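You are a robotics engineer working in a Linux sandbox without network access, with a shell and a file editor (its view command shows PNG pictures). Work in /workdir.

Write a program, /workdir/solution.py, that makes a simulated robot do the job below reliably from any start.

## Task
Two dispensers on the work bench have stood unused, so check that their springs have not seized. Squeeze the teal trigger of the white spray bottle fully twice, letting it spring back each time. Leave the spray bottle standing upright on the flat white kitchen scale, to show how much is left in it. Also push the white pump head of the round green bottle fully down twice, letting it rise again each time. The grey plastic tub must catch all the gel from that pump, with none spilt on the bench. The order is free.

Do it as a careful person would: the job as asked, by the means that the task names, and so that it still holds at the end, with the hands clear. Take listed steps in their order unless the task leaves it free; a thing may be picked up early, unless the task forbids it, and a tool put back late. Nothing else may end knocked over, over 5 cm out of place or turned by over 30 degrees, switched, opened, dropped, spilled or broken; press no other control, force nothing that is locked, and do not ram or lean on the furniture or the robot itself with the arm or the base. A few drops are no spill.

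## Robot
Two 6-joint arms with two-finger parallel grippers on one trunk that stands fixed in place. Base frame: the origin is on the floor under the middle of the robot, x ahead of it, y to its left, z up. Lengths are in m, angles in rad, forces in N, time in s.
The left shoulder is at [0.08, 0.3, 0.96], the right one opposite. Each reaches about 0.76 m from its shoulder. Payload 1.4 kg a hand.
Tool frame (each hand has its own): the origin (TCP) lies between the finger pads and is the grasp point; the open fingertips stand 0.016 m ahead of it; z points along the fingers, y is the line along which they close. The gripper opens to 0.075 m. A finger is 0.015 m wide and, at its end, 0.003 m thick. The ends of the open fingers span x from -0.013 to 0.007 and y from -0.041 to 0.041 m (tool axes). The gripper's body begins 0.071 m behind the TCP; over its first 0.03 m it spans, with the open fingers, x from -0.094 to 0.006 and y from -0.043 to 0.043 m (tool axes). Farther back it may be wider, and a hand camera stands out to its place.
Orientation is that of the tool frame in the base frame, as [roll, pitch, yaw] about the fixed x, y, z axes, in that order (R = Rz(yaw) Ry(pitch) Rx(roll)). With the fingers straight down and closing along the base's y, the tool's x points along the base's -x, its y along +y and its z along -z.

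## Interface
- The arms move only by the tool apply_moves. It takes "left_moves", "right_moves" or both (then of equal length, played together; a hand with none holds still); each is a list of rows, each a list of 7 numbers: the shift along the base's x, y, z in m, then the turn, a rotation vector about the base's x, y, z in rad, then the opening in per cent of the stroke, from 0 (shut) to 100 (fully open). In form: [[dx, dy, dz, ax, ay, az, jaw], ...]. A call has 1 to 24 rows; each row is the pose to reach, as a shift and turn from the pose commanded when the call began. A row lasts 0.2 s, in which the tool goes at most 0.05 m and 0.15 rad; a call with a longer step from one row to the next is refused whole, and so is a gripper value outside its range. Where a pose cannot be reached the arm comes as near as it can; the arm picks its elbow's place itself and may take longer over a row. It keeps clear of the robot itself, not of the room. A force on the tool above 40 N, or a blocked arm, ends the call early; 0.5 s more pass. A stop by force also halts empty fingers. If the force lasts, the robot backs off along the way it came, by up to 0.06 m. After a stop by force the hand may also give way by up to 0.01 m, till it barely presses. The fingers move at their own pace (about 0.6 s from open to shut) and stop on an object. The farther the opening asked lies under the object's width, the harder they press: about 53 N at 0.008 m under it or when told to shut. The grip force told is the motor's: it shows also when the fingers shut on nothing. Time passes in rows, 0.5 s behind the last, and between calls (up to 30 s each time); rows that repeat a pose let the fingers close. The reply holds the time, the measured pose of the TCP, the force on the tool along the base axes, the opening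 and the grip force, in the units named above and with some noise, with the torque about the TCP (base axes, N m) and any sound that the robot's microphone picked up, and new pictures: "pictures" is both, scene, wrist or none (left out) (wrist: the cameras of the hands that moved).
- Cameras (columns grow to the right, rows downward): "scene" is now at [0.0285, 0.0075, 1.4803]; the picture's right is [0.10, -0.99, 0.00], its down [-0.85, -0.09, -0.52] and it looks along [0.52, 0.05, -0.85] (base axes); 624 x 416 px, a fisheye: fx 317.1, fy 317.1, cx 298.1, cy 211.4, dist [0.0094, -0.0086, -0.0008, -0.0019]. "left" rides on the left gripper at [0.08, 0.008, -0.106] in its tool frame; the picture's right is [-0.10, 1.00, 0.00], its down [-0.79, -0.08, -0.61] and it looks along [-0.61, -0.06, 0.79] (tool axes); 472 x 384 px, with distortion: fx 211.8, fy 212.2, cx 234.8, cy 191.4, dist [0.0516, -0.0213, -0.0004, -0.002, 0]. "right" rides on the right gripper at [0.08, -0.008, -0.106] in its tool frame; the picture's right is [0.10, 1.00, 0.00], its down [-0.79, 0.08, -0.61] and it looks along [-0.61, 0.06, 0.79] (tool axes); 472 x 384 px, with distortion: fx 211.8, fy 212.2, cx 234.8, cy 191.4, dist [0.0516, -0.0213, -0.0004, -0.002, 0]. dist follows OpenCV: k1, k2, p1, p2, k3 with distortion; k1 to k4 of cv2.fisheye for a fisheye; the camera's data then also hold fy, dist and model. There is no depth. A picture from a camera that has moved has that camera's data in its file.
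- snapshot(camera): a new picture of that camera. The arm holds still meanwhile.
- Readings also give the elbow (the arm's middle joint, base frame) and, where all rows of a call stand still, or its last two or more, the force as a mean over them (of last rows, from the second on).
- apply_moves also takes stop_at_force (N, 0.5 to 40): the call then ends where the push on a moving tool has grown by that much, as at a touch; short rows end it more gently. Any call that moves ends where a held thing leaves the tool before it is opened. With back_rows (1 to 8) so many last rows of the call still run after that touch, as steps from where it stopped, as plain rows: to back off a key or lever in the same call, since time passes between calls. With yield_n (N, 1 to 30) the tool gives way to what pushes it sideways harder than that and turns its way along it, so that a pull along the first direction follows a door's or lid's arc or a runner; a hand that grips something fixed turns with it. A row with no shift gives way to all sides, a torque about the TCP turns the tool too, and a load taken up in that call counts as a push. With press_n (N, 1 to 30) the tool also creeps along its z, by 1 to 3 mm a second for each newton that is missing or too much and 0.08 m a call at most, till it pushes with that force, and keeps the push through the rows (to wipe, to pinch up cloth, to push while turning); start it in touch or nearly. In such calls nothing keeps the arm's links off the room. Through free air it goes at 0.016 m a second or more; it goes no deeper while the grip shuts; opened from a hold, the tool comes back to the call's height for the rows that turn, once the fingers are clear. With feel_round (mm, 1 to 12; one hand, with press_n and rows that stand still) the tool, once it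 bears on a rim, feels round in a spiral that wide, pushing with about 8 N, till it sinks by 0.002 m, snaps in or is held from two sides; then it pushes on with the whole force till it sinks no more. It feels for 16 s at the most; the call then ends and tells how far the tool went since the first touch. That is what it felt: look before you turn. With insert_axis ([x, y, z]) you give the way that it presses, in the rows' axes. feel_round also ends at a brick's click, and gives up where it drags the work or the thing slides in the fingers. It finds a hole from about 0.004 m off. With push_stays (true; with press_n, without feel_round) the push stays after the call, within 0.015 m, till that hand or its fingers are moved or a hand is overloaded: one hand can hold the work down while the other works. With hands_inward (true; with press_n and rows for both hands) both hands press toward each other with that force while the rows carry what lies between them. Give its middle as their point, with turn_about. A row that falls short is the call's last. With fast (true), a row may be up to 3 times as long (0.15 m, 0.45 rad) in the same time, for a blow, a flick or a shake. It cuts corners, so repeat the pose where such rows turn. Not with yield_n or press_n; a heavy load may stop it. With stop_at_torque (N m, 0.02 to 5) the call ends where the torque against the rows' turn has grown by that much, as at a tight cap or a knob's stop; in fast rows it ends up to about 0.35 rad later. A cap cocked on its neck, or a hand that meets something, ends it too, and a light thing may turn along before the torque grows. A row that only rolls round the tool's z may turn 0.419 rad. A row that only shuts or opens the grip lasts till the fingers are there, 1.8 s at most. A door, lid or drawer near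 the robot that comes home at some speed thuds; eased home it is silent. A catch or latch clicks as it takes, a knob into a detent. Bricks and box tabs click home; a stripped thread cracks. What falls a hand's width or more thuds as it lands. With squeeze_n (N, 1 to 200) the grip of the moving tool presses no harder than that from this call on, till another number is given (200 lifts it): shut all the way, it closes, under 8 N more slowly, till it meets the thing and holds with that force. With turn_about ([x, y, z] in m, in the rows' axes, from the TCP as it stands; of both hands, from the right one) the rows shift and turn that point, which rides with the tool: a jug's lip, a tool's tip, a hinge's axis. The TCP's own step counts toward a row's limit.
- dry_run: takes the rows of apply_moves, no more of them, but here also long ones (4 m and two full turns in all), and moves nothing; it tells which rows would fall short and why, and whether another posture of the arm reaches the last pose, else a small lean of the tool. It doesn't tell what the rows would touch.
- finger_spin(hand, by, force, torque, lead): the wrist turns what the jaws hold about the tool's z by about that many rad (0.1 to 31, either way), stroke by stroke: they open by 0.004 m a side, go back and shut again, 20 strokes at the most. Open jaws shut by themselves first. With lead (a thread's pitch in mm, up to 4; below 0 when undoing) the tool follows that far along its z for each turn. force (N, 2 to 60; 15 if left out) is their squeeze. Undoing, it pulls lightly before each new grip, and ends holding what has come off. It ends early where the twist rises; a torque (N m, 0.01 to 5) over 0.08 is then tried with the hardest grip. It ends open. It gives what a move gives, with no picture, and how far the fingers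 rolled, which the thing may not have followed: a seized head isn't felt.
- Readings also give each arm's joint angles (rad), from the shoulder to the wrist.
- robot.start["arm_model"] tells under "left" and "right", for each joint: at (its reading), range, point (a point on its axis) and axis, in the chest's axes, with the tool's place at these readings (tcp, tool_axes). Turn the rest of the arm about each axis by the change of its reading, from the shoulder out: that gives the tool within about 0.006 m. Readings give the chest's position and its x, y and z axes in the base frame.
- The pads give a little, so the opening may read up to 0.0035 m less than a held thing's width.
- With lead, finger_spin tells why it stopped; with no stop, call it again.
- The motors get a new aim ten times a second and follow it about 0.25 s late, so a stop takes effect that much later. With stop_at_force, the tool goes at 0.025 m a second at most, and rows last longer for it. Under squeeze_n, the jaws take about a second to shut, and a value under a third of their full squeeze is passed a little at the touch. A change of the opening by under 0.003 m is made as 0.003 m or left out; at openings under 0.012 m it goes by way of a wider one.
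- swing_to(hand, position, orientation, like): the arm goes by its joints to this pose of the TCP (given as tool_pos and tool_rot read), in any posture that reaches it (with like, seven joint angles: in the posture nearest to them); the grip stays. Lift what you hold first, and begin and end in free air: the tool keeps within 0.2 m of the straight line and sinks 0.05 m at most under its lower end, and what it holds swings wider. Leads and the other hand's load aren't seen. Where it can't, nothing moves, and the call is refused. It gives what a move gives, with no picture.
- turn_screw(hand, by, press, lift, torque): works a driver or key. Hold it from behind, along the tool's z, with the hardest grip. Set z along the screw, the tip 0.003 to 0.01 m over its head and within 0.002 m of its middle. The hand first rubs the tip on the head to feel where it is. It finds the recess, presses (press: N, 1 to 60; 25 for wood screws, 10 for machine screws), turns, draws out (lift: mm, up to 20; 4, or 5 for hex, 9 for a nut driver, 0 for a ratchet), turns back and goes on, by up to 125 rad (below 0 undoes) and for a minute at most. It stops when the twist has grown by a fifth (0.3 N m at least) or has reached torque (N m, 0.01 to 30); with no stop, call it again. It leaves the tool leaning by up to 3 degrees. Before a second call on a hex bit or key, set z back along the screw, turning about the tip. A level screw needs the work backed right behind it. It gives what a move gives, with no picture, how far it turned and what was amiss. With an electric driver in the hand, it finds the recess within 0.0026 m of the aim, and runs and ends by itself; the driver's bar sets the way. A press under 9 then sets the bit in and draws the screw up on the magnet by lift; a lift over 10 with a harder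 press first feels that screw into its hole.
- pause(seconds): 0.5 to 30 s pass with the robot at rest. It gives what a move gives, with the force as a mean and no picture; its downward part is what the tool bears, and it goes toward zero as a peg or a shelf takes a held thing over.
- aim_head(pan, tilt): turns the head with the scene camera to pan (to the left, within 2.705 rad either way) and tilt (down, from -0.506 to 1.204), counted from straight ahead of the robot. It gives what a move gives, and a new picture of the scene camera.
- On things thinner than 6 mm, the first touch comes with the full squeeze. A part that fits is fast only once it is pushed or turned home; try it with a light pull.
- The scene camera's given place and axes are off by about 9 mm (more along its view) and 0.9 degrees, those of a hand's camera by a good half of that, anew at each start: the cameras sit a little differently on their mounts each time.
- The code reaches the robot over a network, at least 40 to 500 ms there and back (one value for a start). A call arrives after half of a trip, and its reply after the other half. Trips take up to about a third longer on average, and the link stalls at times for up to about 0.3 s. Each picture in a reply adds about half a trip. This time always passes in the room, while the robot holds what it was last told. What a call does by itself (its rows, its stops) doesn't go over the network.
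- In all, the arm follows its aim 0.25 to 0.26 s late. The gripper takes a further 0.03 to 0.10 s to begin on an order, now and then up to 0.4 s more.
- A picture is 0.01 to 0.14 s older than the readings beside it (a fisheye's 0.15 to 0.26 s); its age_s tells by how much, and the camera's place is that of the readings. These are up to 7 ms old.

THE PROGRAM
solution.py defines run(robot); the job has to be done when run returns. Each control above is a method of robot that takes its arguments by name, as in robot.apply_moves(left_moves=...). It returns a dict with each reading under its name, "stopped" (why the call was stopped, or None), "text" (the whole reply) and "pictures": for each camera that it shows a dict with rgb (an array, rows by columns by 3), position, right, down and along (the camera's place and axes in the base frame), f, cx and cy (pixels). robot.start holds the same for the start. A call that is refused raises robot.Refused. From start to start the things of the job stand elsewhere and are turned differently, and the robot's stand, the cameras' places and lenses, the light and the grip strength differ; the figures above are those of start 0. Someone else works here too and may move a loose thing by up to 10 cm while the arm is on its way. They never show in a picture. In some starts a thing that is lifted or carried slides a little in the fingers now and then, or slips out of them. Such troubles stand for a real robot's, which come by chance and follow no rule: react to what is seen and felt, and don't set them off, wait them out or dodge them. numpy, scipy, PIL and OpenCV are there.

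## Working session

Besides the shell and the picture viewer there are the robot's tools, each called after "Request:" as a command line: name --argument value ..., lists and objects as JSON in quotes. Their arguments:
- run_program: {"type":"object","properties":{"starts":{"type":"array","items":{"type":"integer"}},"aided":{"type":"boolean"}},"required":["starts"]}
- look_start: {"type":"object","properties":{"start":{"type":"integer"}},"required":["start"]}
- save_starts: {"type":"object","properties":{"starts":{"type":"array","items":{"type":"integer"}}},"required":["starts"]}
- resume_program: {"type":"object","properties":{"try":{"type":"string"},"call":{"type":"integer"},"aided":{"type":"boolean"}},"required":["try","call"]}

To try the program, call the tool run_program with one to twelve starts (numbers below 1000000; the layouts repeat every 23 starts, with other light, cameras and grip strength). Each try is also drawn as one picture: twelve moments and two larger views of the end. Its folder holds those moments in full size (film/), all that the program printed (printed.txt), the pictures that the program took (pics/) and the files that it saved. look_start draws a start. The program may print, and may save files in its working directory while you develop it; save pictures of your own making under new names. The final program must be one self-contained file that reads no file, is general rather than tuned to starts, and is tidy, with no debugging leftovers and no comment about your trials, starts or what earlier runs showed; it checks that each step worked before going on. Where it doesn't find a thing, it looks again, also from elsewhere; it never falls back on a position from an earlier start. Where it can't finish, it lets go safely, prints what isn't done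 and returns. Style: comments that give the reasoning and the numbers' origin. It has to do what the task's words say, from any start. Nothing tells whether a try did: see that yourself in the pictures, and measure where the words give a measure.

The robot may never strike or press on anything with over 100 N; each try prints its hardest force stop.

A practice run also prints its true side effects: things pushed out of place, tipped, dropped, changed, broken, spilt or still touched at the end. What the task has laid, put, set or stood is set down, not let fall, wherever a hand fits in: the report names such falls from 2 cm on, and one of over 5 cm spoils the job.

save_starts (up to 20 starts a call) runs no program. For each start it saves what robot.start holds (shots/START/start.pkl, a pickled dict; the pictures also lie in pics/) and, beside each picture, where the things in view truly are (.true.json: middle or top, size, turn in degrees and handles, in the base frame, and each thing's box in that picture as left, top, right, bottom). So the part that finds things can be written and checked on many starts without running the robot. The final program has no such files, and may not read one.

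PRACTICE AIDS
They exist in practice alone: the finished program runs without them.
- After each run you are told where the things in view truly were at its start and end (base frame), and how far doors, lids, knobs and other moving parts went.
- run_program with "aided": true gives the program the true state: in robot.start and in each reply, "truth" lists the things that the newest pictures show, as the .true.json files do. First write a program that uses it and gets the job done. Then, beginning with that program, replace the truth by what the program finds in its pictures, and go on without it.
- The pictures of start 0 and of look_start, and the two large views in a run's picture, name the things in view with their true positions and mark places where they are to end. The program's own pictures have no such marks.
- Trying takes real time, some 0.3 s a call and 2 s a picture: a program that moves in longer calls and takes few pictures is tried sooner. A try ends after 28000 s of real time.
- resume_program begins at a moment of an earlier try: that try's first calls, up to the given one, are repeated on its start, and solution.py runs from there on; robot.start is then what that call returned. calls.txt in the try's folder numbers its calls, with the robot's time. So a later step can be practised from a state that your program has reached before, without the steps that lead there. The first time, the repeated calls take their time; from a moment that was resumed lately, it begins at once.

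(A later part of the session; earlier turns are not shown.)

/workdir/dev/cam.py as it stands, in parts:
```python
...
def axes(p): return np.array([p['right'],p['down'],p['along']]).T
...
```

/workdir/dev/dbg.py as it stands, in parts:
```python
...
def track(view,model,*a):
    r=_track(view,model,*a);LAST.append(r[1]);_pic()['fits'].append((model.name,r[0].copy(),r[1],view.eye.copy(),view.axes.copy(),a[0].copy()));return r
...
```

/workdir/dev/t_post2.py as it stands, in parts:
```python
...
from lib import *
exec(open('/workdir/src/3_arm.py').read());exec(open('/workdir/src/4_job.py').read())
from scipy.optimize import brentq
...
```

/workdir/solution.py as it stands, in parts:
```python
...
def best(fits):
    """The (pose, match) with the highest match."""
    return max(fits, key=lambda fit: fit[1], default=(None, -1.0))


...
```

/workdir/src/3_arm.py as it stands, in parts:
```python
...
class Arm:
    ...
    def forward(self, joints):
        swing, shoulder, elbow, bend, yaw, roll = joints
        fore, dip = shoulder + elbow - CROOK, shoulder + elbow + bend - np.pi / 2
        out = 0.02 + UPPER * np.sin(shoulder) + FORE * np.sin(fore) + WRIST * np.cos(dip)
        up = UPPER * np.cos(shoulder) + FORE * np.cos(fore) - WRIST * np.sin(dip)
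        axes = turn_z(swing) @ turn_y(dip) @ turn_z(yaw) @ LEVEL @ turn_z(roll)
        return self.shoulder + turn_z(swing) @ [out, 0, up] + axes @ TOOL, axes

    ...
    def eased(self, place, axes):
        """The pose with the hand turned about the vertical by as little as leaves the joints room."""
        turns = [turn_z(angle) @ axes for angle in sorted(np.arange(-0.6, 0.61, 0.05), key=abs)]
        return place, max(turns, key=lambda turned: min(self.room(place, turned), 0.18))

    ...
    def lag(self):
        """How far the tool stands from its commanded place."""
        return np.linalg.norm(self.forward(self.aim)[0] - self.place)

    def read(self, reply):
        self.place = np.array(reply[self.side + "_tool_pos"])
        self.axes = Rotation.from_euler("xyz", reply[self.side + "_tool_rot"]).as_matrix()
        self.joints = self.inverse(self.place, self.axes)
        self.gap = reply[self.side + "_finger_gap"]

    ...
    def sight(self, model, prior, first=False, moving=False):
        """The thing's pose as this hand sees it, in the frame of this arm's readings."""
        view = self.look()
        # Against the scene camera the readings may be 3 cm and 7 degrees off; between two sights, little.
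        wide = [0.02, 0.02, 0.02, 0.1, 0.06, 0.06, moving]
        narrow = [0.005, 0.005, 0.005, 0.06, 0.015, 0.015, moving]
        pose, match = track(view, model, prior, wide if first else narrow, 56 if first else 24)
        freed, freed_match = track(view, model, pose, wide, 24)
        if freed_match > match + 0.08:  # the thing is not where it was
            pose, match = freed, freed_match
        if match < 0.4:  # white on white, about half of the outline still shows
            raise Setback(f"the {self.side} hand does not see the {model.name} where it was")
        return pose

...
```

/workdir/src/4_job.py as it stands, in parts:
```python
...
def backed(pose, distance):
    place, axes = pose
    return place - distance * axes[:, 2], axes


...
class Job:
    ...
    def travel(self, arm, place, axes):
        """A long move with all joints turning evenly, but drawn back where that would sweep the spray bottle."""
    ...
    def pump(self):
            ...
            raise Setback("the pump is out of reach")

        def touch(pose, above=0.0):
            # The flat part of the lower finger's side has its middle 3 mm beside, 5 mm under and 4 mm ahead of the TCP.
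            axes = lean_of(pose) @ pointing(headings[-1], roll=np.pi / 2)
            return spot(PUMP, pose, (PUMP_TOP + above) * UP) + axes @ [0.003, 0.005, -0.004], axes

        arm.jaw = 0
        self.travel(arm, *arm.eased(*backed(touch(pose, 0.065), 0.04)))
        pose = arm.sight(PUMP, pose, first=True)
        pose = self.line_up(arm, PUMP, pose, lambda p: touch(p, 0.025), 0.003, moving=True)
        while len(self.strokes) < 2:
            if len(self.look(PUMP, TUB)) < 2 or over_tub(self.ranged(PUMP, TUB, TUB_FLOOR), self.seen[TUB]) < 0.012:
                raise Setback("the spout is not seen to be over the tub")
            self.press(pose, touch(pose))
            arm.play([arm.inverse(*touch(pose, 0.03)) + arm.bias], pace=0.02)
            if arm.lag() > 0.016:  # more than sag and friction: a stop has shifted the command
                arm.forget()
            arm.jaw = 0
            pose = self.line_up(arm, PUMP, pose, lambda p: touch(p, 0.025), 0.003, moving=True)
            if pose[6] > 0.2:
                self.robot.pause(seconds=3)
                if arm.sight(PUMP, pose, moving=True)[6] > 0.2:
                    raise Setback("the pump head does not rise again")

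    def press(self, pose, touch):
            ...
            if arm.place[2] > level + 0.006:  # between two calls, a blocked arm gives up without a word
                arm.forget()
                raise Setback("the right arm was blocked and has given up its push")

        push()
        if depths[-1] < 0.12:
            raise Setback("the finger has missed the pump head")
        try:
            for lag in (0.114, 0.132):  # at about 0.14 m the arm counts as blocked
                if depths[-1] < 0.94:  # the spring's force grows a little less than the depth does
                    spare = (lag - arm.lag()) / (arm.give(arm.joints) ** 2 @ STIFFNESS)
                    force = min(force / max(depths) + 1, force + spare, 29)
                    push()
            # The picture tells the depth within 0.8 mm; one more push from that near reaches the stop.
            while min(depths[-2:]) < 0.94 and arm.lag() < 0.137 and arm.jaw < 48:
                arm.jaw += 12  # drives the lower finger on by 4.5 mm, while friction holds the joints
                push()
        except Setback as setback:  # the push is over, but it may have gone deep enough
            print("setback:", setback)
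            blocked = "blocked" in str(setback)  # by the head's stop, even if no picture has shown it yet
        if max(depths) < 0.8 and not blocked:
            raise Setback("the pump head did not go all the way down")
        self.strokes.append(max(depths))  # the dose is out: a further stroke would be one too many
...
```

```bash
cd /workdir && cat src/1_models.py src/2_vision.py
```

```text
# ---------------------------------------------------------------- shapes of the things

class Part:
    """A convex solid of one colour, given by points in mm."""

    def __init__(self, colour, points, moves=False):
        hull = ConvexHull(np.array(points, float) / 1000)
        self.colour, self.moves = colour, moves
        self.corners = hull.points[hull.vertices]
        self.planes = np.unique(hull.equations.round(7), axis=0)

    def entry(self, eye, rays):
        """How far along each ray it enters the solid; infinite where it misses."""
        slope = rays @ self.planes[:, :3].T
        slope[np.abs(slope) < 1e-9] = 1e-9
        cut = -(self.planes[:, :3] @ eye + self.planes[:, 3]) / slope
        enter = np.where(slope < 0, cut, 0).max(1)
        leave = np.where(slope > 0, cut, np.inf).min(1)
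        return np.where(enter < leave, enter, np.inf)


def rings(*sections, power=2.0, at=(0, 0), count=20):
    """Level ovals (height, half length[, half width]); a power over 2 makes them boxier."""
    angle = np.arange(count) * 2 * np.pi / count
    x, y = (np.sign(v) * np.abs(v) ** (2 / power) for v in (np.cos(angle), np.sin(angle)))
    return [(at[0] + s[1] * u, at[1] + s[-1] * v, s[0]) for s in sections for u, v in zip(x, y)]


def slab(half_width, *profile):
    """A side profile of (x, z) corners, drawn out to both sides."""
    return [(x, side * half_width, z) for x, z in profile for side in (-1, 1)]


def plates(radius, *sections):
    """Level rectangles (height, half length, half width) with rounded corners."""
    return [(i * (a - radius + radius * np.cos(t)), j * (b - radius + radius * np.sin(t)), height)
            for height, a, b in sections for i in (-1, 1) for j in (-1, 1) for t in np.linspace(0, np.pi / 2, 5)]


class Model:
    """Parts that make a thing. Its pose is [x, y, z of the anchor, yaw, lean about x, about y, travel].

    The anchor lies on the upright axis, `height` above the foot. `joint` gives the moving parts' turn
    and shift for a travel, from 0 at rest to 1 at the stop.
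    """

    def __init__(self, name, parts, height=0.0, joint=None):
        self.name, self.parts, self.height, self.joint = name, parts, height, joint

    def frame(self, pose):
        """Axes of the thing and the place of its foot."""
        axes = turn([pose[4], pose[5], 0]) @ turn_z(pose[3])
        return axes, pose[:3] - self.height * axes[:, 2]

    def frames(self, pose):
        axes, foot = self.frame(pose)
        twist, shift = self.joint(pose[6]) if self.joint else (np.eye(3), np.zeros(3))
        return (axes, foot), (axes @ twist, foot + axes @ shift)

    def solids(self, pose):
        frames = self.frames(pose)
        return [(part, *frames[part.moves]) for part in self.parts]

    def locate(self, pose, points, moving):
        fixed, moved = (points @ axes.T + origin for axes, origin in self.frames(pose))
        return np.where(moving[:, None], moved, fixed)


def trigger_swing(travel):
    """The trigger swings 20 degrees about a pin in the head."""
    twist, pin = turn_y(np.radians(20) * travel), np.array([0.032, 0, 0.248])
    return twist, pin - twist @ pin


def pump_stroke(travel):
    """The pump head sinks by 13 mm."""
    return np.eye(3), -0.013 * travel * UP


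def fingers(gap):
    """The two wedge-shaped fingers in the tool frame, as (x, y beyond the opening, z)."""
    tip = [(6.3, 0.5, 15.5), (6.3, 3.4, 15.5), (-4, 0.5, 15.5), (-10.3, 0.5, 10)]
    kink = [(7, 0.5, -12), (7, 7.5, -12), (-26.8, 0.5, -12)]
    root = [(7, 0.5, -52), (7, 24.2, -52), (-58, 0.5, -52)]
    return Model("fingers", [Part("black", [(x, side * (500 * gap + y), z) for x, y, z in points])
                             for side in (-1, 1) for points in (tip + kink, kink + root)])


# The sizes were measured from the things' outlines. x runs toward the nozzle or spout, and on the
# scale away from its display.
PALM = Part("palm", slab(75, (7, -60), (7, -110), (-90, -110), (-90, -60)))
SPRAY = Model("spray bottle", [
    Part("white", rings((0, 46.6, 24.5), (8, 53, 28), (86, 54.2, 28.8), (106.4, 53.1, 28.8), power=2.3)),
    Part("white", rings((106.4, 53.1, 28.8), (125, 43.3, 24.5), (145, 33.3, 19.8), power=2.3)),  # shoulder
    Part("white", rings((145, 33.3, 19.8), power=2.3) + rings((165, 22.5, 20.2), (183, 13.4, 14.5))),
    Part("white", rings((183, 13.6), (209.5, 13.6))),  # neck
    Part("teal", rings((209.5, 15.5), (228, 15.5))),  # collar
    Part("teal", rings((228, 10), (240, 10))),
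    Part("white", slab(11.5, (-39.5, 231.8), (-33.7, 226.8), (-14.5, 240), (-14.5, 269), (-19, 269), (-30.7, 262))),
    Part("white", slab(11.5, (-14.5, 240), (9.2, 240), (43.5, 250.8), (43.5, 270.3), (-14.5, 269))),
    Part("teal", slab(7.3, (43.5, 253.5), (56.8, 253.5), (56.8, 267.1), (43.5, 267.1))),  # nozzle
    Part("teal", slab(6.4, (33.5, 243), (39.9, 243), (45.7, 221), (40.6, 221)), moves=True),  # trigger
    Part("teal", slab(6.4, (40.6, 221), (45.7, 221), (43, 203), (38.8, 203)), moves=True),
], height=0.215, joint=trigger_swing)
PUMP = Model("pump bottle", [
    Part("green", rings((0, 44), (4, 47), (104.8, 47), (111, 43.8), (129.4, 15.9), count=28)),
    Part("green", rings((129.4, 15.9), (141, 15.9))),  # collar
    Part("white", rings((141, 5.2), (168.7, 5.2), count=12), moves=True),  # stem
    Part("white", rings((168.7, 16.7), (181.3, 16.7), (185, 11.6)), moves=True),  # head
    Part("white", slab(2.5, (16.7, 173.2), (16.7, 178.2), (115.5, 173.4), (115.5, 178.4)), moves=True),  # spout
    Part("white", rings((163, 2), (176, 2), at=(113, 0), count=8), moves=True),
], height=0.140, joint=pump_stroke)
SCALE = Model("scale", [Part("white", plates(16, (14, 109, 84.5), (18, 109, 84.5)))], height=0.018)
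TUB = Model("tub", [Part("grey", plates(28, (0, 149, 169), (100, 153, 174)))], height=0.100)


# ---------------------------------------------------------------- finding the things in pictures

def balanced(rgb):
    """A picture without its camera's colour cast, which can turn white to beige.

    What is brightest in blue is white here: walls, ceiling, paper, the bottle. Wood is not.
    """
    pixels = rgb[rgb.max(2) < 250] + 1  # overexposed ones have lost their colour
    white = pixels[pixels[:, 2] >= np.percentile(pixels[:, 2], 90)]
    cast = np.median(white / white.mean(1, keepdims=True), axis=0)
    return np.minimum(rgb / cast, 255 / cast.max())  # overexposed ones stay white


class View:
    """A picture with its camera, and a map from 0 to 1 for each colour of the models."""

    def __init__(self, picture):
        self.rgb = balanced(picture["rgb"].astype(np.float32))
        self.eye = np.array(picture["position"], float)
        self.axes = Rotation.from_matrix(np.array([picture[k] for k in ("right", "down", "along")]).T).as_matrix()
        self.lens = np.array([[picture["f"], 0, picture["cx"]], [0, picture["fy"], picture["cy"]], [0, 0, 1]])
        self.dist = np.array(picture["dist"], float)
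        self.fisheye = picture["model"] == "fisheye"
        if self.fisheye:  # the scene always holds something white, which sets the exposure right
            self.rgb *= 235 / np.percentile(self.rgb.max(2), 98)
        self.screens = []  # solids that may hide the thing looked for
        # Ratios of the channels hold under changing light; soft limits allow for tinted shade.
        r, g, b = cv2.split(cv2.GaussianBlur(self.rgb, (0, 0), 0.7))
        top, low = np.maximum(np.maximum(r, g), b), np.minimum(np.minimum(r, g), b)
        plain = 1 - ramp((top - low) / (top + 10), 0.14, 0.28)
        self.maps = {
            "teal": ramp((np.minimum(g, b) - r - 0.5 * np.abs(g - b)) / (top + 15), 0.08, 0.30),
            "green": ramp((g - np.maximum(r, b)) / (g + 15), 0.05, 0.18),
            "white": plain * (ramp(top, 90, 190) if self.fisheye else ramp(top, 30, 150)),  # hands shade it
            "grey": plain * ramp(top, 40, 70),
            "black": 1 - ramp(top, 50, 130)}

    def project(self, points):
        x, y, z = np.moveaxis((points - self.eye) @ self.axes, -1, 0)
        k = self.dist
        if self.fisheye:
            off = np.hypot(x, y) + 1e-12
            angle = np.arctan2(off, z)
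            gain = angle * np.polyval([k[3], k[2], k[1], k[0], 1], angle ** 2) / off
            u, v = x * gain, y * gain
        else:
            x, y = x / np.maximum(z, 1e-3), y / np.maximum(z, 1e-3)
            square = np.minimum(x * x + y * y, 3)  # beyond the picture the polynomial folds back
            gain = np.polyval([k[4], k[1], k[0], 1], square)
            u = x * gain + 2 * k[2] * x * y + k[3] * (square + 2 * x * x)
            v = y * gain + 2 * k[3] * x * y + k[2] * (square + 2 * y * y)
        return np.stack([u, v], -1) * self.lens.diagonal()[:2] + self.lens[:2, 2]

    def rays(self, pixels):
        undistort = cv2.fisheye.undistortPoints if self.fisheye else cv2.undistortPoints
        flat = undistort(np.array(pixels, float).reshape(-1, 1, 2), self.lens, self.dist).reshape(-1, 2)
        return np.c_[flat, np.ones(len(flat))] @ self.axes.T

    def first_hit(self, solids, pixels):
        """For each pixel the index of the nearest solid, or -1."""
        rays = self.rays(pixels)
        depth = np.array([part.entry((self.eye - origin) @ axes, rays @ axes) for part, axes, origin in solids])
        return np.where(np.isfinite(depth.min(0)), depth.argmin(0), -1)


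def sample(image, pixels):
    pixels = pixels.astype(np.float32)
    return cv2.remap(image, pixels[..., 0], pixels[..., 1], cv2.INTER_LINEAR, borderMode=cv2.BORDER_REPLICATE)


class Outline:
    """Points about 3 px apart where a model in a pose would show a change of colour."""

    def __init__(self, view, model, pose):
        solids = model.solids(pose)
        rims = [(index, *self.rim(view, *solid)) for index, solid in enumerate(solids)
                if ((solid[0].corners @ solid[1].T + solid[2] - view.eye) @ view.axes[:, 2]).min() > 0.01]
        self.count = 0
        if not rims:
            return
        owner = np.concatenate([np.full(len(rim[1]), rim[0]) for rim in rims])
        points, pixels, normals = (np.concatenate([rim[k] for rim in rims]) for k in (1, 2, 3))
        everything = solids + view.screens
        colours = np.array([part.colour for part, _, _ in everything] + ["background"])
        probes = np.vstack([pixels + distance * normals for distance in (-0.7, 0.7, 2.5)])
        inner, outer, beyond = view.first_hit(everything, probes).reshape(3, -1)
        keep = (inner == owner) & (colours[outer] != colours[owner]) & (colours[beyond] != colours[owner])
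        keep &= (beyond < len(solids)) & ((pixels > 4) & (pixels < np.array(view.rgb.shape[1::-1]) - 5)).all(1)
        self.points, self.pixels, self.normals = points[keep], pixels[keep], normals[keep]
        self.colour = colours[owner[keep]]
        self.moving = np.array([part.moves for part in model.parts])[owner[keep]]
        self.weight = np.where(self.colour == "teal", 3.0, 1.0)  # teal stands out against any background
        self.count = len(self.points)

    @staticmethod
    def rim(view, part, axes, origin):
        """Points on one part's silhouette, their pixels and their outward normals."""
        seen = (part.corners @ axes.T + origin - view.eye) @ view.axes
        order = cv2.convexHull((seen[:, :2] / seen[:, 2:]).astype(np.float32), returnPoints=False).ravel()
        ring = part.corners[np.r_[order, order[0]]]
        length = np.r_[0, np.cumsum(np.linalg.norm(np.diff(view.project(ring @ axes.T + origin), axis=0), axis=1))]
        at = np.linspace(0, length[-1], int(np.clip(length[-1] / 3, 4, 120)), endpoint=False) + 1
        here, ahead = (np.stack([np.interp(s % length[-1], length, c) for c in ring.T], 1) for s in (at, at + 0.1))
        pixels = view.project(here @ axes.T + origin)
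        along = view.project(ahead @ axes.T + origin) - pixels
        return here, pixels, along[:, ::-1] * [1, -1] / (np.linalg.norm(along, axis=1, keepdims=True) + 1e-12)

    def colour_at(self, view, offsets):
        places = self.pixels[:, None] + offsets
        values = np.zeros(places.shape[:2], np.float32)
        for colour in set(self.colour):
            rows = self.colour == colour
            values[rows] = sample(view.maps[colour], places[rows])
        return values

    def contrast(self, view, shifts):
        """For each shift, how much more of each part's colour lies inside the outline than outside."""
        step = (2 if view.fisheye else 3) * self.normals[:, None]
        return self.weight @ (self.colour_at(view, shifts - step) - self.colour_at(view, shifts + step)) / self.weight.sum()

    def edges(self, view, reach):
        """Distance along each normal to the likeliest edge within reach (px), and the trust in it."""
        steps = np.arange(-reach - 2, reach + 2.1, 0.5)
        across = steps[None, :, None] * self.normals[:, None]
        along = (self.normals[:, ::-1] * [1, -1])[:, None]
        profile = sum(sample(view.rgb, self.pixels[:, None] + across + side * along) for side in (-1, 0, 1)) / 3
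        slope = 2 * np.linalg.norm(gaussian_filter1d(profile, 1.3, axis=1, order=1), axis=2)
        own = self.colour_at(view, across)
        # An edge counts most where the part's colour ends; white on white still counts a little.
        gate = 0.15 * own[:, :-8] + np.clip(own[:, :-8] - own[:, 8:], 0, 1)
        before, slope, after, steps = slope[:, 3:-5], slope[:, 4:-4], slope[:, 5:-3], steps[4:-4]
        merit = np.sqrt(slope * gate) * ((slope >= before) & (slope > after))
        peak = np.arange(self.count), (merit * np.exp(-0.5 * (steps / reach) ** 2)).argmax(1)
        bend = np.maximum(2 * slope[peak] - before[peak] - after[peak], 1e-6)
        offset = steps[peak[1]] + 0.25 * np.clip((after[peak] - before[peak]) / bend, -1, 1)
        return offset, ramp(merit[peak], 0.4, 3.0)


def refine(view, model, pose, prior, spread):
    """Robust least squares of the outline to the edges, held near the prior by its spread (0: fixed).

    Returns the pose and the match: the share of the outline that lies on a clear edge.
    """
    pose, spread = np.array(pose, float), np.array(spread, float)
    free = np.flatnonzero(spread)
    for reach in (5, 4, 3, 2, 2) if view.fisheye else (12, 10, 8, 6, 4, 3, 2, 2):
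        line = Outline(view, model, pose)
        if line.count < 30:
            return pose, 0.0
        offset, trust = line.edges(view, reach)
        nudged = (model.locate(pose + 1e-3 * spread * (np.arange(7) == k), line.points, line.moving) for k in free)
        rate = np.stack([((view.project(points) - line.pixels) * line.normals).sum(1) / 1e-3 for points in nudged], 1)
        pull, step = (prior - pose)[free] / spread[free], np.zeros(len(free))
        for width in (1.0, 0.6, 0.35, 0.25):
            # Neighbouring points err together, so each counts for a third.
            weight = 0.3 * line.weight * trust / (1 + ((offset - rate @ step) / (width * reach)) ** 2) ** 2
            step = np.linalg.solve(rate.T @ (weight[:, None] * rate) + np.eye(len(free)), rate.T @ (weight * offset) + pull)
        pose[free] += step * spread[free]
    on_edge = np.minimum(2 * trust, 1) * (np.abs(offset - rate @ step) < 1)
    # Under the hand, shade and glints hide much of the teal, so there it counts like the rest.
    return pose, np.average(on_edge, weights=line.weight if view.fisheye else None)


def slide(view, model, pose, radius):
    """Moves a pose across the picture, by up to radius px, to its best contrast. Returns both."""
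    line = Outline(view, model, pose)
    if line.count < 30:
        return pose, -1.0
    steps = np.arange(-radius, radius + 1, 2)
    shifts = np.stack(np.meshgrid(steps, steps), -1).reshape(1, -1, 2)
    contrast = line.contrast(view, shifts)
    ray = view.rays(view.project(pose[:3]) + shifts[0, contrast.argmax()])[0]
    return np.r_[view.eye + ray * np.linalg.norm(pose[:3] - view.eye) / np.linalg.norm(ray), pose[3:]], contrast.max()


def best(fits):
    """The (pose, match) with the highest match."""
    return max(fits, key=lambda fit: fit[1], default=(None, -1.0))


def track(view, model, prior, spread, radius):
    """Fits a model at or near a prior pose. A moving part is tried at both ends and half way."""
    travels = (0, 0.5, 1) if spread[6] else (prior[6],)
    guesses = [prior] + [slide(view, model, np.r_[prior[:6], travel], radius)[0] for travel in travels]
    return best(refine(view, model, guess, prior, spread) for guess in guesses)


def search(view, model, base, colour, size, likely):
    """Looks over the whole bench for a model that stands at the height `base`, in a pose that is `likely`.

    The spots that hold most of its telling colour over about `size` are tried in every turn.
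    """
    height, cell = base + model.height, 0.005
    x, y = np.meshgrid(np.arange(0.28, 0.90, cell), np.arange(-0.65, 0.65, cell))
    seen = view.project(np.stack([x, y, np.full_like(x, height)], -1))
    inside = ((seen > 0) & (seen < view.rgb.shape[1::-1])).all(-1)
    plan = cv2.GaussianBlur(sample(view.maps[colour], seen) * inside, (0, 0), size / 3 / cell)
    guesses, radius = [], int(max(24, 170 * size))  # a spot may lie half a size off, at about 340 px a metre
    for _ in range(4):
        spot = np.unravel_index(plan.argmax(), plan.shape)
        plan[np.hypot(x - x[spot], y - y[spot]) < max(size / 2, 0.04)] = 0
        for yaw in np.radians(np.arange(0, 360, 15)):
            pose, _ = slide(view, model, np.array([x[spot], y[spot], height, yaw, 0, 0, 0]), radius)
            pose[:3] = view.eye + (pose[:3] - view.eye) * (height - view.eye[2]) / (pose[2] - view.eye[2])
            guesses.append(slide(view, model, pose, 4))
    guesses.sort(key=lambda guess: -guess[1])

    def fitted(pose):  # in two passes, as one pulls in only a few pixels
        # The camera's own error (9 mm, 0.9 degrees) shows as a wrong height and lean.
        prior, spread = np.r_[pose[:2], height, pose[3:]], [0.03, 0.03, 0.012, 0.3, 0.02, 0.02, 0]
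        return refine(view, model, refine(view, model, pose, prior, spread)[0], prior, spread)

    fits = (fitted(pose) for pose, _ in guesses[:30])
    return best(islice((fit for fit in fits if likely(fit[0])), 6))
```

```bash
cd /workdir && cat dev/dbg.py dev/pumponly.py dev/depths.py sum.py dev/t_first.py
```

```text
# ---- debugging wrapper (development only)
import pickle as _pk
LOG=[];TRUTH={}
def _th(n):
    return TRUTH.get(n)
def _true(model):
    n={SPRAY:'spray bottle',PUMP:'stain gel pump bottle',SCALE:'kitchen scale',TUB:'drip tub'}.get(model);s=_th(n)
    if not s: return None
    yaw=np.radians(s['yaw']+{SPRAY:180,PUMP:-90,SCALE:90,TUB:-90}[model])
    z=s['centre'][2]+{SPRAY:.08,PUMP:.07,SCALE:.009,TUB:.05}[model]
    j=_th({SPRAY:'spray bottle trigger',PUMP:'stain gel pump'}.get(model))
    return np.array([*s['centre'][:2],z,yaw,0,0,j['now']/(20 if model is SPRAY else .013) if j else 0]),s.get('tilt')
def _cmp(model,pose):
    t=_true(model)
    if t is None: return 'pose %s'%np.round(pose,3)
    d=pose-t[0];d[3]=wrap(d[3])
    return 'true %s yaw %.0f tilt %s | off %s trav %.2f/%.2f'%(t[0][:3].round(3),np.degrees(wrap(t[0][3])),t[1],(d[:6]*1000).round().astype(int),pose[6],t[0][6])
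class _Robot:
    def __init__(s,r): s.r=r;s.start=r.start;s.Refused=r.Refused;s.n=0;s.clock=0
    def __getattr__(s,name):
        def f(**k):
            res=getattr(s.r,name)(**k);s.n+=1;s.clock=res.get('clock',s.clock)
            T=res.get('truth')
            if T and res.get('pictures'):
                for t in (T['things'] if isinstance(T,dict) else T): TRUTH[t['name']]=t
            if name=='snapshot': LOG.append(dict(kind='pic',n=s.n,cam=k['camera'],pic=res['pictures'][k['camera']],truth=T,fits=[]))
            if name=='apply_moves':
                h='left' if 'left_moves' in k else 'right'
                LOG.append(dict(kind='move',hand=h,n=s.n,rows=k[h+'_moves'],res={a:b for a,b in res.items() if a not in('pictures','truth')}))
                if res.get('heard','click')!='click': say('SOUND',res['heard'])
            return res
        return f
OUT=[]
def say(*a): OUT.append('%3d %5.1f '%(ROBOT.n,ROBOT.clock)+' '.join(map(str,a)))
def _pic(): return next(e for e in LOG[::-1] if e['kind']=='pic')
_track,_search=track,search
LAST=[]
def track(view,model,*a):
    r=_track(view,model,*a);LAST.append(r[1]);_pic()['fits'].append((model.name,r[0].copy(),r[1],view.eye.copy(),view.axes.copy(),a[0].copy()));return r
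def search(view,model,*a):
    r=_search(view,model,*a);LAST.append(-r[1]);(r[0] is None or _pic()["fits"].append((model.name,r[0].copy(),r[1],view.eye.copy(),view.axes.copy(),None)));return r
def _wrap(cls,name,after):
    old=getattr(cls,name)
    def f(self,*a,**k):
        LAST.clear()
        try: r=old(self,*a,**k)
        except Setback as e:
            
            if not hasattr(e,'told'): e.told=1;say('SETBACK in',name,e,np.round(LAST,2))
            raise
        after(self,r,*a,**k);return r
    setattr(cls,name,f)
def _after_sight(arm,r,model,*a,**k):
    _pic().update(p=arm.place,R=arm.axes,gap=arm.gap,pose=r.copy())
    say('  sight',model.name[:5],np.round(LAST,2),_cmp(model,r),'tcp',(within(model,r,arm.place)*1000).round(1),'gap %.1f'%(arm.gap*1000),'load %.1f'%arm.load if arm.load else '','lag %.3f'%np.linalg.norm(arm.forward(arm.aim)[0]-arm.place) if arm.side=='right' else '')
_wrap(Arm,'sight',_after_sight)
_wrap(Arm,'calibrate',lambda arm,r:say('mount',arm.side,(arm.mount*1000).round(1),np.round(LAST,2)))
_wrap(Arm,'forget',lambda arm,r:say('  forget',arm.side))
def _after_look(job,r,*models):
    say('scene',np.round(LAST,2),*['\n            %s %s'%(m.name[:5],_cmp(m,r[m]) if m in r else 'MISSING') for m in models])
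    if SPRAY in r and SCALE in r: say('   foot on pan',((within(SCALE,r[SCALE],spot(SPRAY,r[SPRAY],np.zeros(3)))-PAN)*1000).round(),'lean',((r[SPRAY]-r[SCALE])[4:6]*1000).round())
_wrap(Job,'look',_after_look)
_wrap(Job,'carry',lambda job,r,*a,**k:say('   carried',np.round(a[:1],3),k,'load %.1f'%job.left.load,'lag',(job.left.aim-job.left.joints).round(3),'q',job.left.joints.round(2),'z %.3f gap %.1f'%(job.left.place[2],1000*job.left.gap)))
_wrap(Job,'set_down',lambda job,r,*a:say('   set down: drop %.3f z %.3f'%(a[0],job.left.place[2])))
_wrap(Arm,'set_jaw',lambda arm,r,*a:say('   jaw',a[0],'gap %.1f'%(1000*arm.gap),arm.heard,'' if len(a)<2 or not a[1][2]<-.005 else 'down%.0f'%(-1000*a[1][2])))
_wrap(Job,'ranged',lambda job,r,m,o,h:say('   over tub %.3f'%over_tub(r,job.seen[TUB])) if m is PUMP else say('   ranged h %.0f'%(1000*h),_cmp(SPRAY,r),'on pan',((within(SCALE,job.seen[SCALE],spot(SPRAY,r,np.zeros(3)))-PAN)*1000).round(),ground_under(r,job.seen[SCALE])))
_sk=Job.sinking
def _sinking(self,gap):
    e=self.seen[SPRAY][:3];r=_sk(self,gap);ray,e=self.seen[SPRAY][:3]-self.eye,e-self.eye
    say('   sunk %.1f'%(1000*(e[2]-ray[2]*(ray[:2]@e[:2])/(ray[:2]@ray[:2]))));return r
Job.sinking=_sinking
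for _n in('pump','weigh','squeeze','straighten'): _wrap(Job,_n,lambda job,r,*a,_n=_n:say('==',_n,'returned'))
_wrap(Job,'close_in',lambda job,r,pose,point,angle,*a:say('   closed in: angle %.0f heading %.0f'%(np.degrees(angle),np.degrees(wrap(pose[3]+angle))),'joints',job.left.joints.round(2)))
_lag=Arm.lag
def _lagq(self):
    import sys
    r=_lag(self)
    if sys._getframe(1).f_code.co_name=='pump': say('   LAGQ after retreat %.3f'%r,(self.forward(self.aim)[0]-self.place).round(3))
    return r
Arm.lag=_lagq
_run=run
def run(robot):
    global ROBOT
    ROBOT=_Robot(robot);np.set_printoptions(suppress=True,linewidth=200)
    try: _run(ROBOT)
    finally:
        _pk.dump(LOG,open('log.pkl','wb'));open('trace.txt','w').write('\n'.join(OUT)+'\n')
def _run(robot):
    job = Job(robot)
    for arm in (job.left, job.right):
        job.attempt(lambda: job.prepare(arm), arm)
    for _ in range(3):
        if len(job.strokes) < 2:
            job.attempt(job.pump, job.right)
    print('strokes', np.round(job.strokes,2))
import re,glob,pickle,sys,numpy as np
out=[];err=[]
for d in sorted(sum((glob.glob(f'/workdir/runs/{p}*') for p in sys.argv[1:]),[])):
    try: T=open(d+'/trace.txt').read().split('\n');L=pickle.load(open(d+'/log.pkl','rb'))
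    except Exception: continue
    F={e['n']:e['res'].get('right_mean force',e['res']['right_ft_force'])[2] for e in L if e['kind']=='move' and e['hand']=='right'}
    cur=[]
    for l in T+['']:
        m=re.search(r'^ *(\d+) .*sight pump.*trav (\S+?)/(\S+) .*lag (\S+)',l)
        if m and float(m[4])>.03 and float(m[3])>.05: cur.append((float(m[2]),float(m[3]),float(m[4]),F.get(int(m[1])-1,0)));err.append((float(m[3]),float(m[2])-float(m[3])))
        elif cur and (m or not l or 'SETBACK' in l): out.append((d.split('/')[-1],cur));cur=[]
for n,c in sorted(out,key=lambda x:x[1][0][1]): print('%-13s'%n,' '.join('%.2f/%.2f@%3.0f,%4.1fN'%(a,b,1000*l,f) for a,b,l,f in c))
e=np.array(err)
for lo,hi in((0,.6),(.6,.85),(.85,.995),(.995,2)):
    s=e[(e[:,0]>=lo)&(e[:,0]<hi),1]
    if len(s): print(lo,hi,len(s),'err mean %.3f sd %.3f min %.2f max %.2f'%(s.mean(),s.std(),s.min(),s.max()))
import sys,re,glob
# one short block per run: setbacks, pump depths, grips, loads, weak matches
for pat in sys.argv[1:]:
  for d in sorted(glob.glob(f'/workdir/runs/{pat}*')):
    T=open(d+'/trace.txt').read().split('\n');out=[];low={}
    pump=[];prev=False;last=''
    for l in T:
        m=re.search(r'sight (\w+) *\[([^\]]*)\]',l)
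        if m:
            v=max(map(float,m[2].split()));low[m[1]]=min(low.get(m[1],1),v)
            if m[1]=='pump':
                t=re.search(r'trav (\S+?)(?:/(\S+))? .*lag (\S+)',l) or re.search(r' (\S+)\]() tcp.*lag (\S+)',l)
                if t and float(t[3])>.09: pump.append('%s/%s@%s'%(t[1][:4],t[2],t[3][2:]))
                elif pump and pump[-1]!='|': pump.append('|')
        elif 'SETBACK' in l or 'SOUND' in l or 'INJECTED' in l or 'spray MISSING' in l or 'forget' in l and int(l.split()[0])>0: out.append('\n   !! '+' '.join(l.split())+'\n')
        elif 'closed in' in l: out.append('in(%s,%s)'%tuple(re.search(r'angle (\S+) heading (\S+)',l).groups()))
        elif ' jaw ' in l and ('down' in l or not 'jaw 100' in l and not 'jaw 66' in l): out.append('gap'+' '.join(l.split()[5:]))
        elif "'turned'" in l: out.append('T'+re.search(r'turned.: (?:np.float64.)?([-.0-9]+)',l)[1][:5])
        elif 'carried' in l and 'load 0.0' not in l: out.append('L'+re.search(r'load (\S+)',l)[1])
        elif 'sunk' in l: out.append('s'+l.split()[-1])
        elif 'set down' in l: out.append('DOWN'+last)
        elif 'ranged' in l:
            last=re.sub(r'[ .]+',' ',re.search(r'pan (\[[^\]]*\])',l)[1])
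            if prev and out[-1:]!=[last]: out.append(last)
            prev=False
        elif 'returned' in l: prev=True
    print(d.split('/')[-1],'calls',T[-2].split()[0],'low',low,'|',open(d+'/printed.txt').read().strip().split('\n')[-1][:100]);print('  pump',' '.join(pump));print('  ',' '.join(out))
# offline: does the hand's first look find the thing when the prior is centimetres off?
import pickle,glob,sys,numpy as np,importlib.util,time,os
os.environ['OMP_NUM_THREADS']='1'
from multiprocessing import Pool
sp=importlib.util.spec_from_file_location('s','/workdir/solution.py');S=importlib.util.module_from_spec(sp);sp.loader.exec_module(S)
np.set_printoptions(suppress=True,linewidth=200,precision=3)
def firsts(pats):
    for f in sorted(sum((glob.glob(f'/workdir/runs/{p}*/log.pkl') for p in pats),[])):
        L=pickle.load(open(f,'rb'));prev=None;last_head=-1
        pics=[e for e in L if e['kind']=='pic']
        for a,e,b in zip([None]+pics,pics,pics[1:]+[None]):
            if e['cam']!='scene' and e['fits'] and e['fits'][0][0] in('pump bottle','spray bottle') and a['cam']=='scene' and a['n']<e['n']-1 and a['fits'] and any(x[0] in('tub','scale') for x in a['fits']) :
                mv=[m for m in L if m['kind']=='move' and a['n']<m['n']<e['n']]
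                if sum(len(m['rows']) for m in mv)<12: continue
                yield dict(run=f.split('/')[-2],e=e,res=mv[-1]['res'])
def view_of(it):
    e=it['e'];v=S.View(e['pic']);v.eye=e['fits'][0][3];h=e['cam']
    p=e.get('p',np.array(it['res'][h+'_tool_pos']));R=e['R'] if 'R' in e else S.Rotation.from_euler('xyz',it['res'][h+'_tool_rot']).as_matrix()
    v.screens=[(part,R,p) for part in S.fingers(it['res'][h+'_finger_gap']).parts+[S.PALM]]
    return v
WIDE=[.02,.02,.02,.1,.06,.06,0]
def finish(v,m,fit):
    fr=S.track(v,m,fit[0],WIDE,24)
    return fr if fr[1]>fit[1]+.08 else fit
def old(v,m,prior): return finish(v,m,S.track(v,m,prior,WIDE,56))
def star(v,m,prior,d=.035,r=56):
    st=d*np.eye(7)[:3]
    return finish(v,m,S.best(S.track(v,m,prior+s,WIDE,r) for s in(0*prior,*st,*-st)))
def model(it): return S.PUMP if it['e']['fits'][0][0].startswith('pump') else S.SPRAY
def real(it):
    v,m=view_of(it),model(it);pr=it['e']['fits'][0][5];t=time.time();o=old(v,m,pr);t1=time.time();n=star(v,m,pr);t2=time.time()
    return it['run'],it['e']['n'],m.name[:5],o[1],n[1],(o[0]-pr)[:3]*1000,(n[0]-pr)[:3]*1000,v.project(n[0][:3]),t1-t,t2-t1
if __name__=='__main__':
    its=list(firsts(sys.argv[1:]));print(len(its))
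    with Pool(os.cpu_count()) as P: R=P.map(real,its)
    for r in sorted(R,key=lambda r:(r[2],-np.linalg.norm(r[6]))):
        if np.linalg.norm(r[6])>28 or r[4]<.6 or np.linalg.norm(r[5]-r[6])>4: print('%-13s %3d %s old %.2f new %.2f'%r[:5],r[5].round(),r[6].round(),'px',r[7].round(),'t %.2f %.2f'%r[8:])
    for k in('pump ','spray'):
        d=np.array([r[6] for r in R if r[2]==k]);print(k,len(d),'mean',d.mean(0),'sd',d.std(0),'px',np.array([r[7] for r in R if r[2]==k]).mean(0))
```

```bash
cd /workdir && cp -r src tmp/src_058 && python - <<'E'
import re
p='src/3_arm.py';s=open(p).read()
old=s[s.index('        # Against the scene camera the readings may be 3 cm'):s.index('        freed, freed_match')]
new='''        wide = [0.02, 0.02, 0.02, 0.1, 0.06, 0.06, moving]
        if first:  # the scene camera and these readings may be 5 cm and 7 degrees apart, more than one fit pulls in
            steps = 0.035 * np.eye(7)[:3]
            pose, match = best(track(view, model, prior + step, wide, 56) for step in (0, *steps, *-steps))
        else:
            pose, match = track(view, model, prior, [0.005, 0.005, 0.005, 0.06, 0.015, 0.015, moving], 24)
'''
s=s.replace(old,new)
s=s.replace('''        """How far the tool stands from its commanded place."""
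        return np.linalg.norm(self.forward(self.aim)[0] - self.place)''','''        """How far the tool stands from where the command would bring it in free air."""
        return np.linalg.norm(self.forward(self.aim - self.bias)[0] - self.place)''')
open(p,'w').write(s)
p='src/4_job.py';s=open(p).read()
s=s.replace('''        self.travel(arm, *arm.eased(*backed(touch(pose, 0.065), 0.04)))
''','''        place, axes = backed(touch(pose, 0.065), 0.04)
        self.travel(arm, *arm.eased(place + 0.04 * axes[:, 0], axes))  # aside, to bring the bottle into the picture's middle
''')
s=s.replace("if arm.lag() > 0.016:  # more than sag and friction: a stop has shifted the command","if arm.lag() > 0.05:  # more than sag and friction: a stop has shifted the command")
s=s.replace("for lag in (0.114, 0.132):  # at about 0.14 m the arm counts as blocked","for lag in (0.120, 0.138):  # at about 0.146 m the arm counts as blocked")
s=s.replace("arm.lag() < 0.137 and","arm.lag() < 0.143 and")
open(p,'w').write(s)
p='dev/dbg.py';s=open(p).read()
s=s.replace("'lag %.3f'%np.linalg.norm(arm.forward(arm.aim)[0]-arm.place)","'lag %.3f'%np.linalg.norm(arm.forward(arm.aim-arm.bias)[0]-arm.place)")
open(p,'w').write(s)
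E
diff -r tmp/src_058 src; cat src/[0-9]_*.py dev/dbg.py dev/pumponly.py > solution.py; python -m py_compile solution.py
```

```text
diff -r tmp/src_058/3_arm.py src/3_arm.py
74,75c74,75
<         """How far the tool stands from its commanded place."""
<         return np.linalg.norm(self.forward(self.aim)[0] - self.place)
---
>         """How far the tool stands from where the command would bring it in free air."""
>         return np.linalg.norm(self.forward(self.aim - self.bias)[0] - self.place)
168d167
<         # Against the scene camera the readings may be 3 cm and 7 degrees off; between two sights, little.
170,171c169,173
<         narrow = [0.005, 0.005, 0.005, 0.06, 0.015, 0.015, moving]
<         pose, match = track(view, model, prior, wide if first else narrow, 56 if first else 24)
---
>         if first:  # the scene camera and these readings may be 5 cm and 7 degrees apart, more than one fit pulls in
>             steps = 0.035 * np.eye(7)[:3]
>             pose, match = best(track(view, model, prior + step, wide, 56) for step in (0, *steps, *-steps))
>         else:
>             pose, match = track(view, model, prior, [0.005, 0.005, 0.005, 0.06, 0.015, 0.015, moving], 24)
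diff -r tmp/src_058/4_job.py src/4_job.py
214c214,215
<         self.travel(arm, *arm.eased(*backed(touch(pose, 0.065), 0.04)))
---
>         place, axes = backed(touch(pose, 0.065), 0.04)
>         self.travel(arm, *arm.eased(place + 0.04 * axes[:, 0], axes))  # aside, to bring the bottle into the picture's middle
222c223
<             if arm.lag() > 0.016:  # more than sag and friction: a stop has shifted the command
---
>             if arm.lag() > 0.05:  # more than sag and friction: a stop has shifted the command
248c249
<             for lag in (0.114, 0.132):  # at about 0.14 m the arm counts as blocked
---
>             for lag in (0.120, 0.138):  # at about 0.146 m the arm counts as blocked
254c255
<             while min(depths[-2:]) < 0.94 and arm.lag() < 0.137 and arm.jaw < 48:
---
>             while min(depths[-2:]) < 0.94 and arm.lag() < 0.143 and arm.jaw < 48:
```

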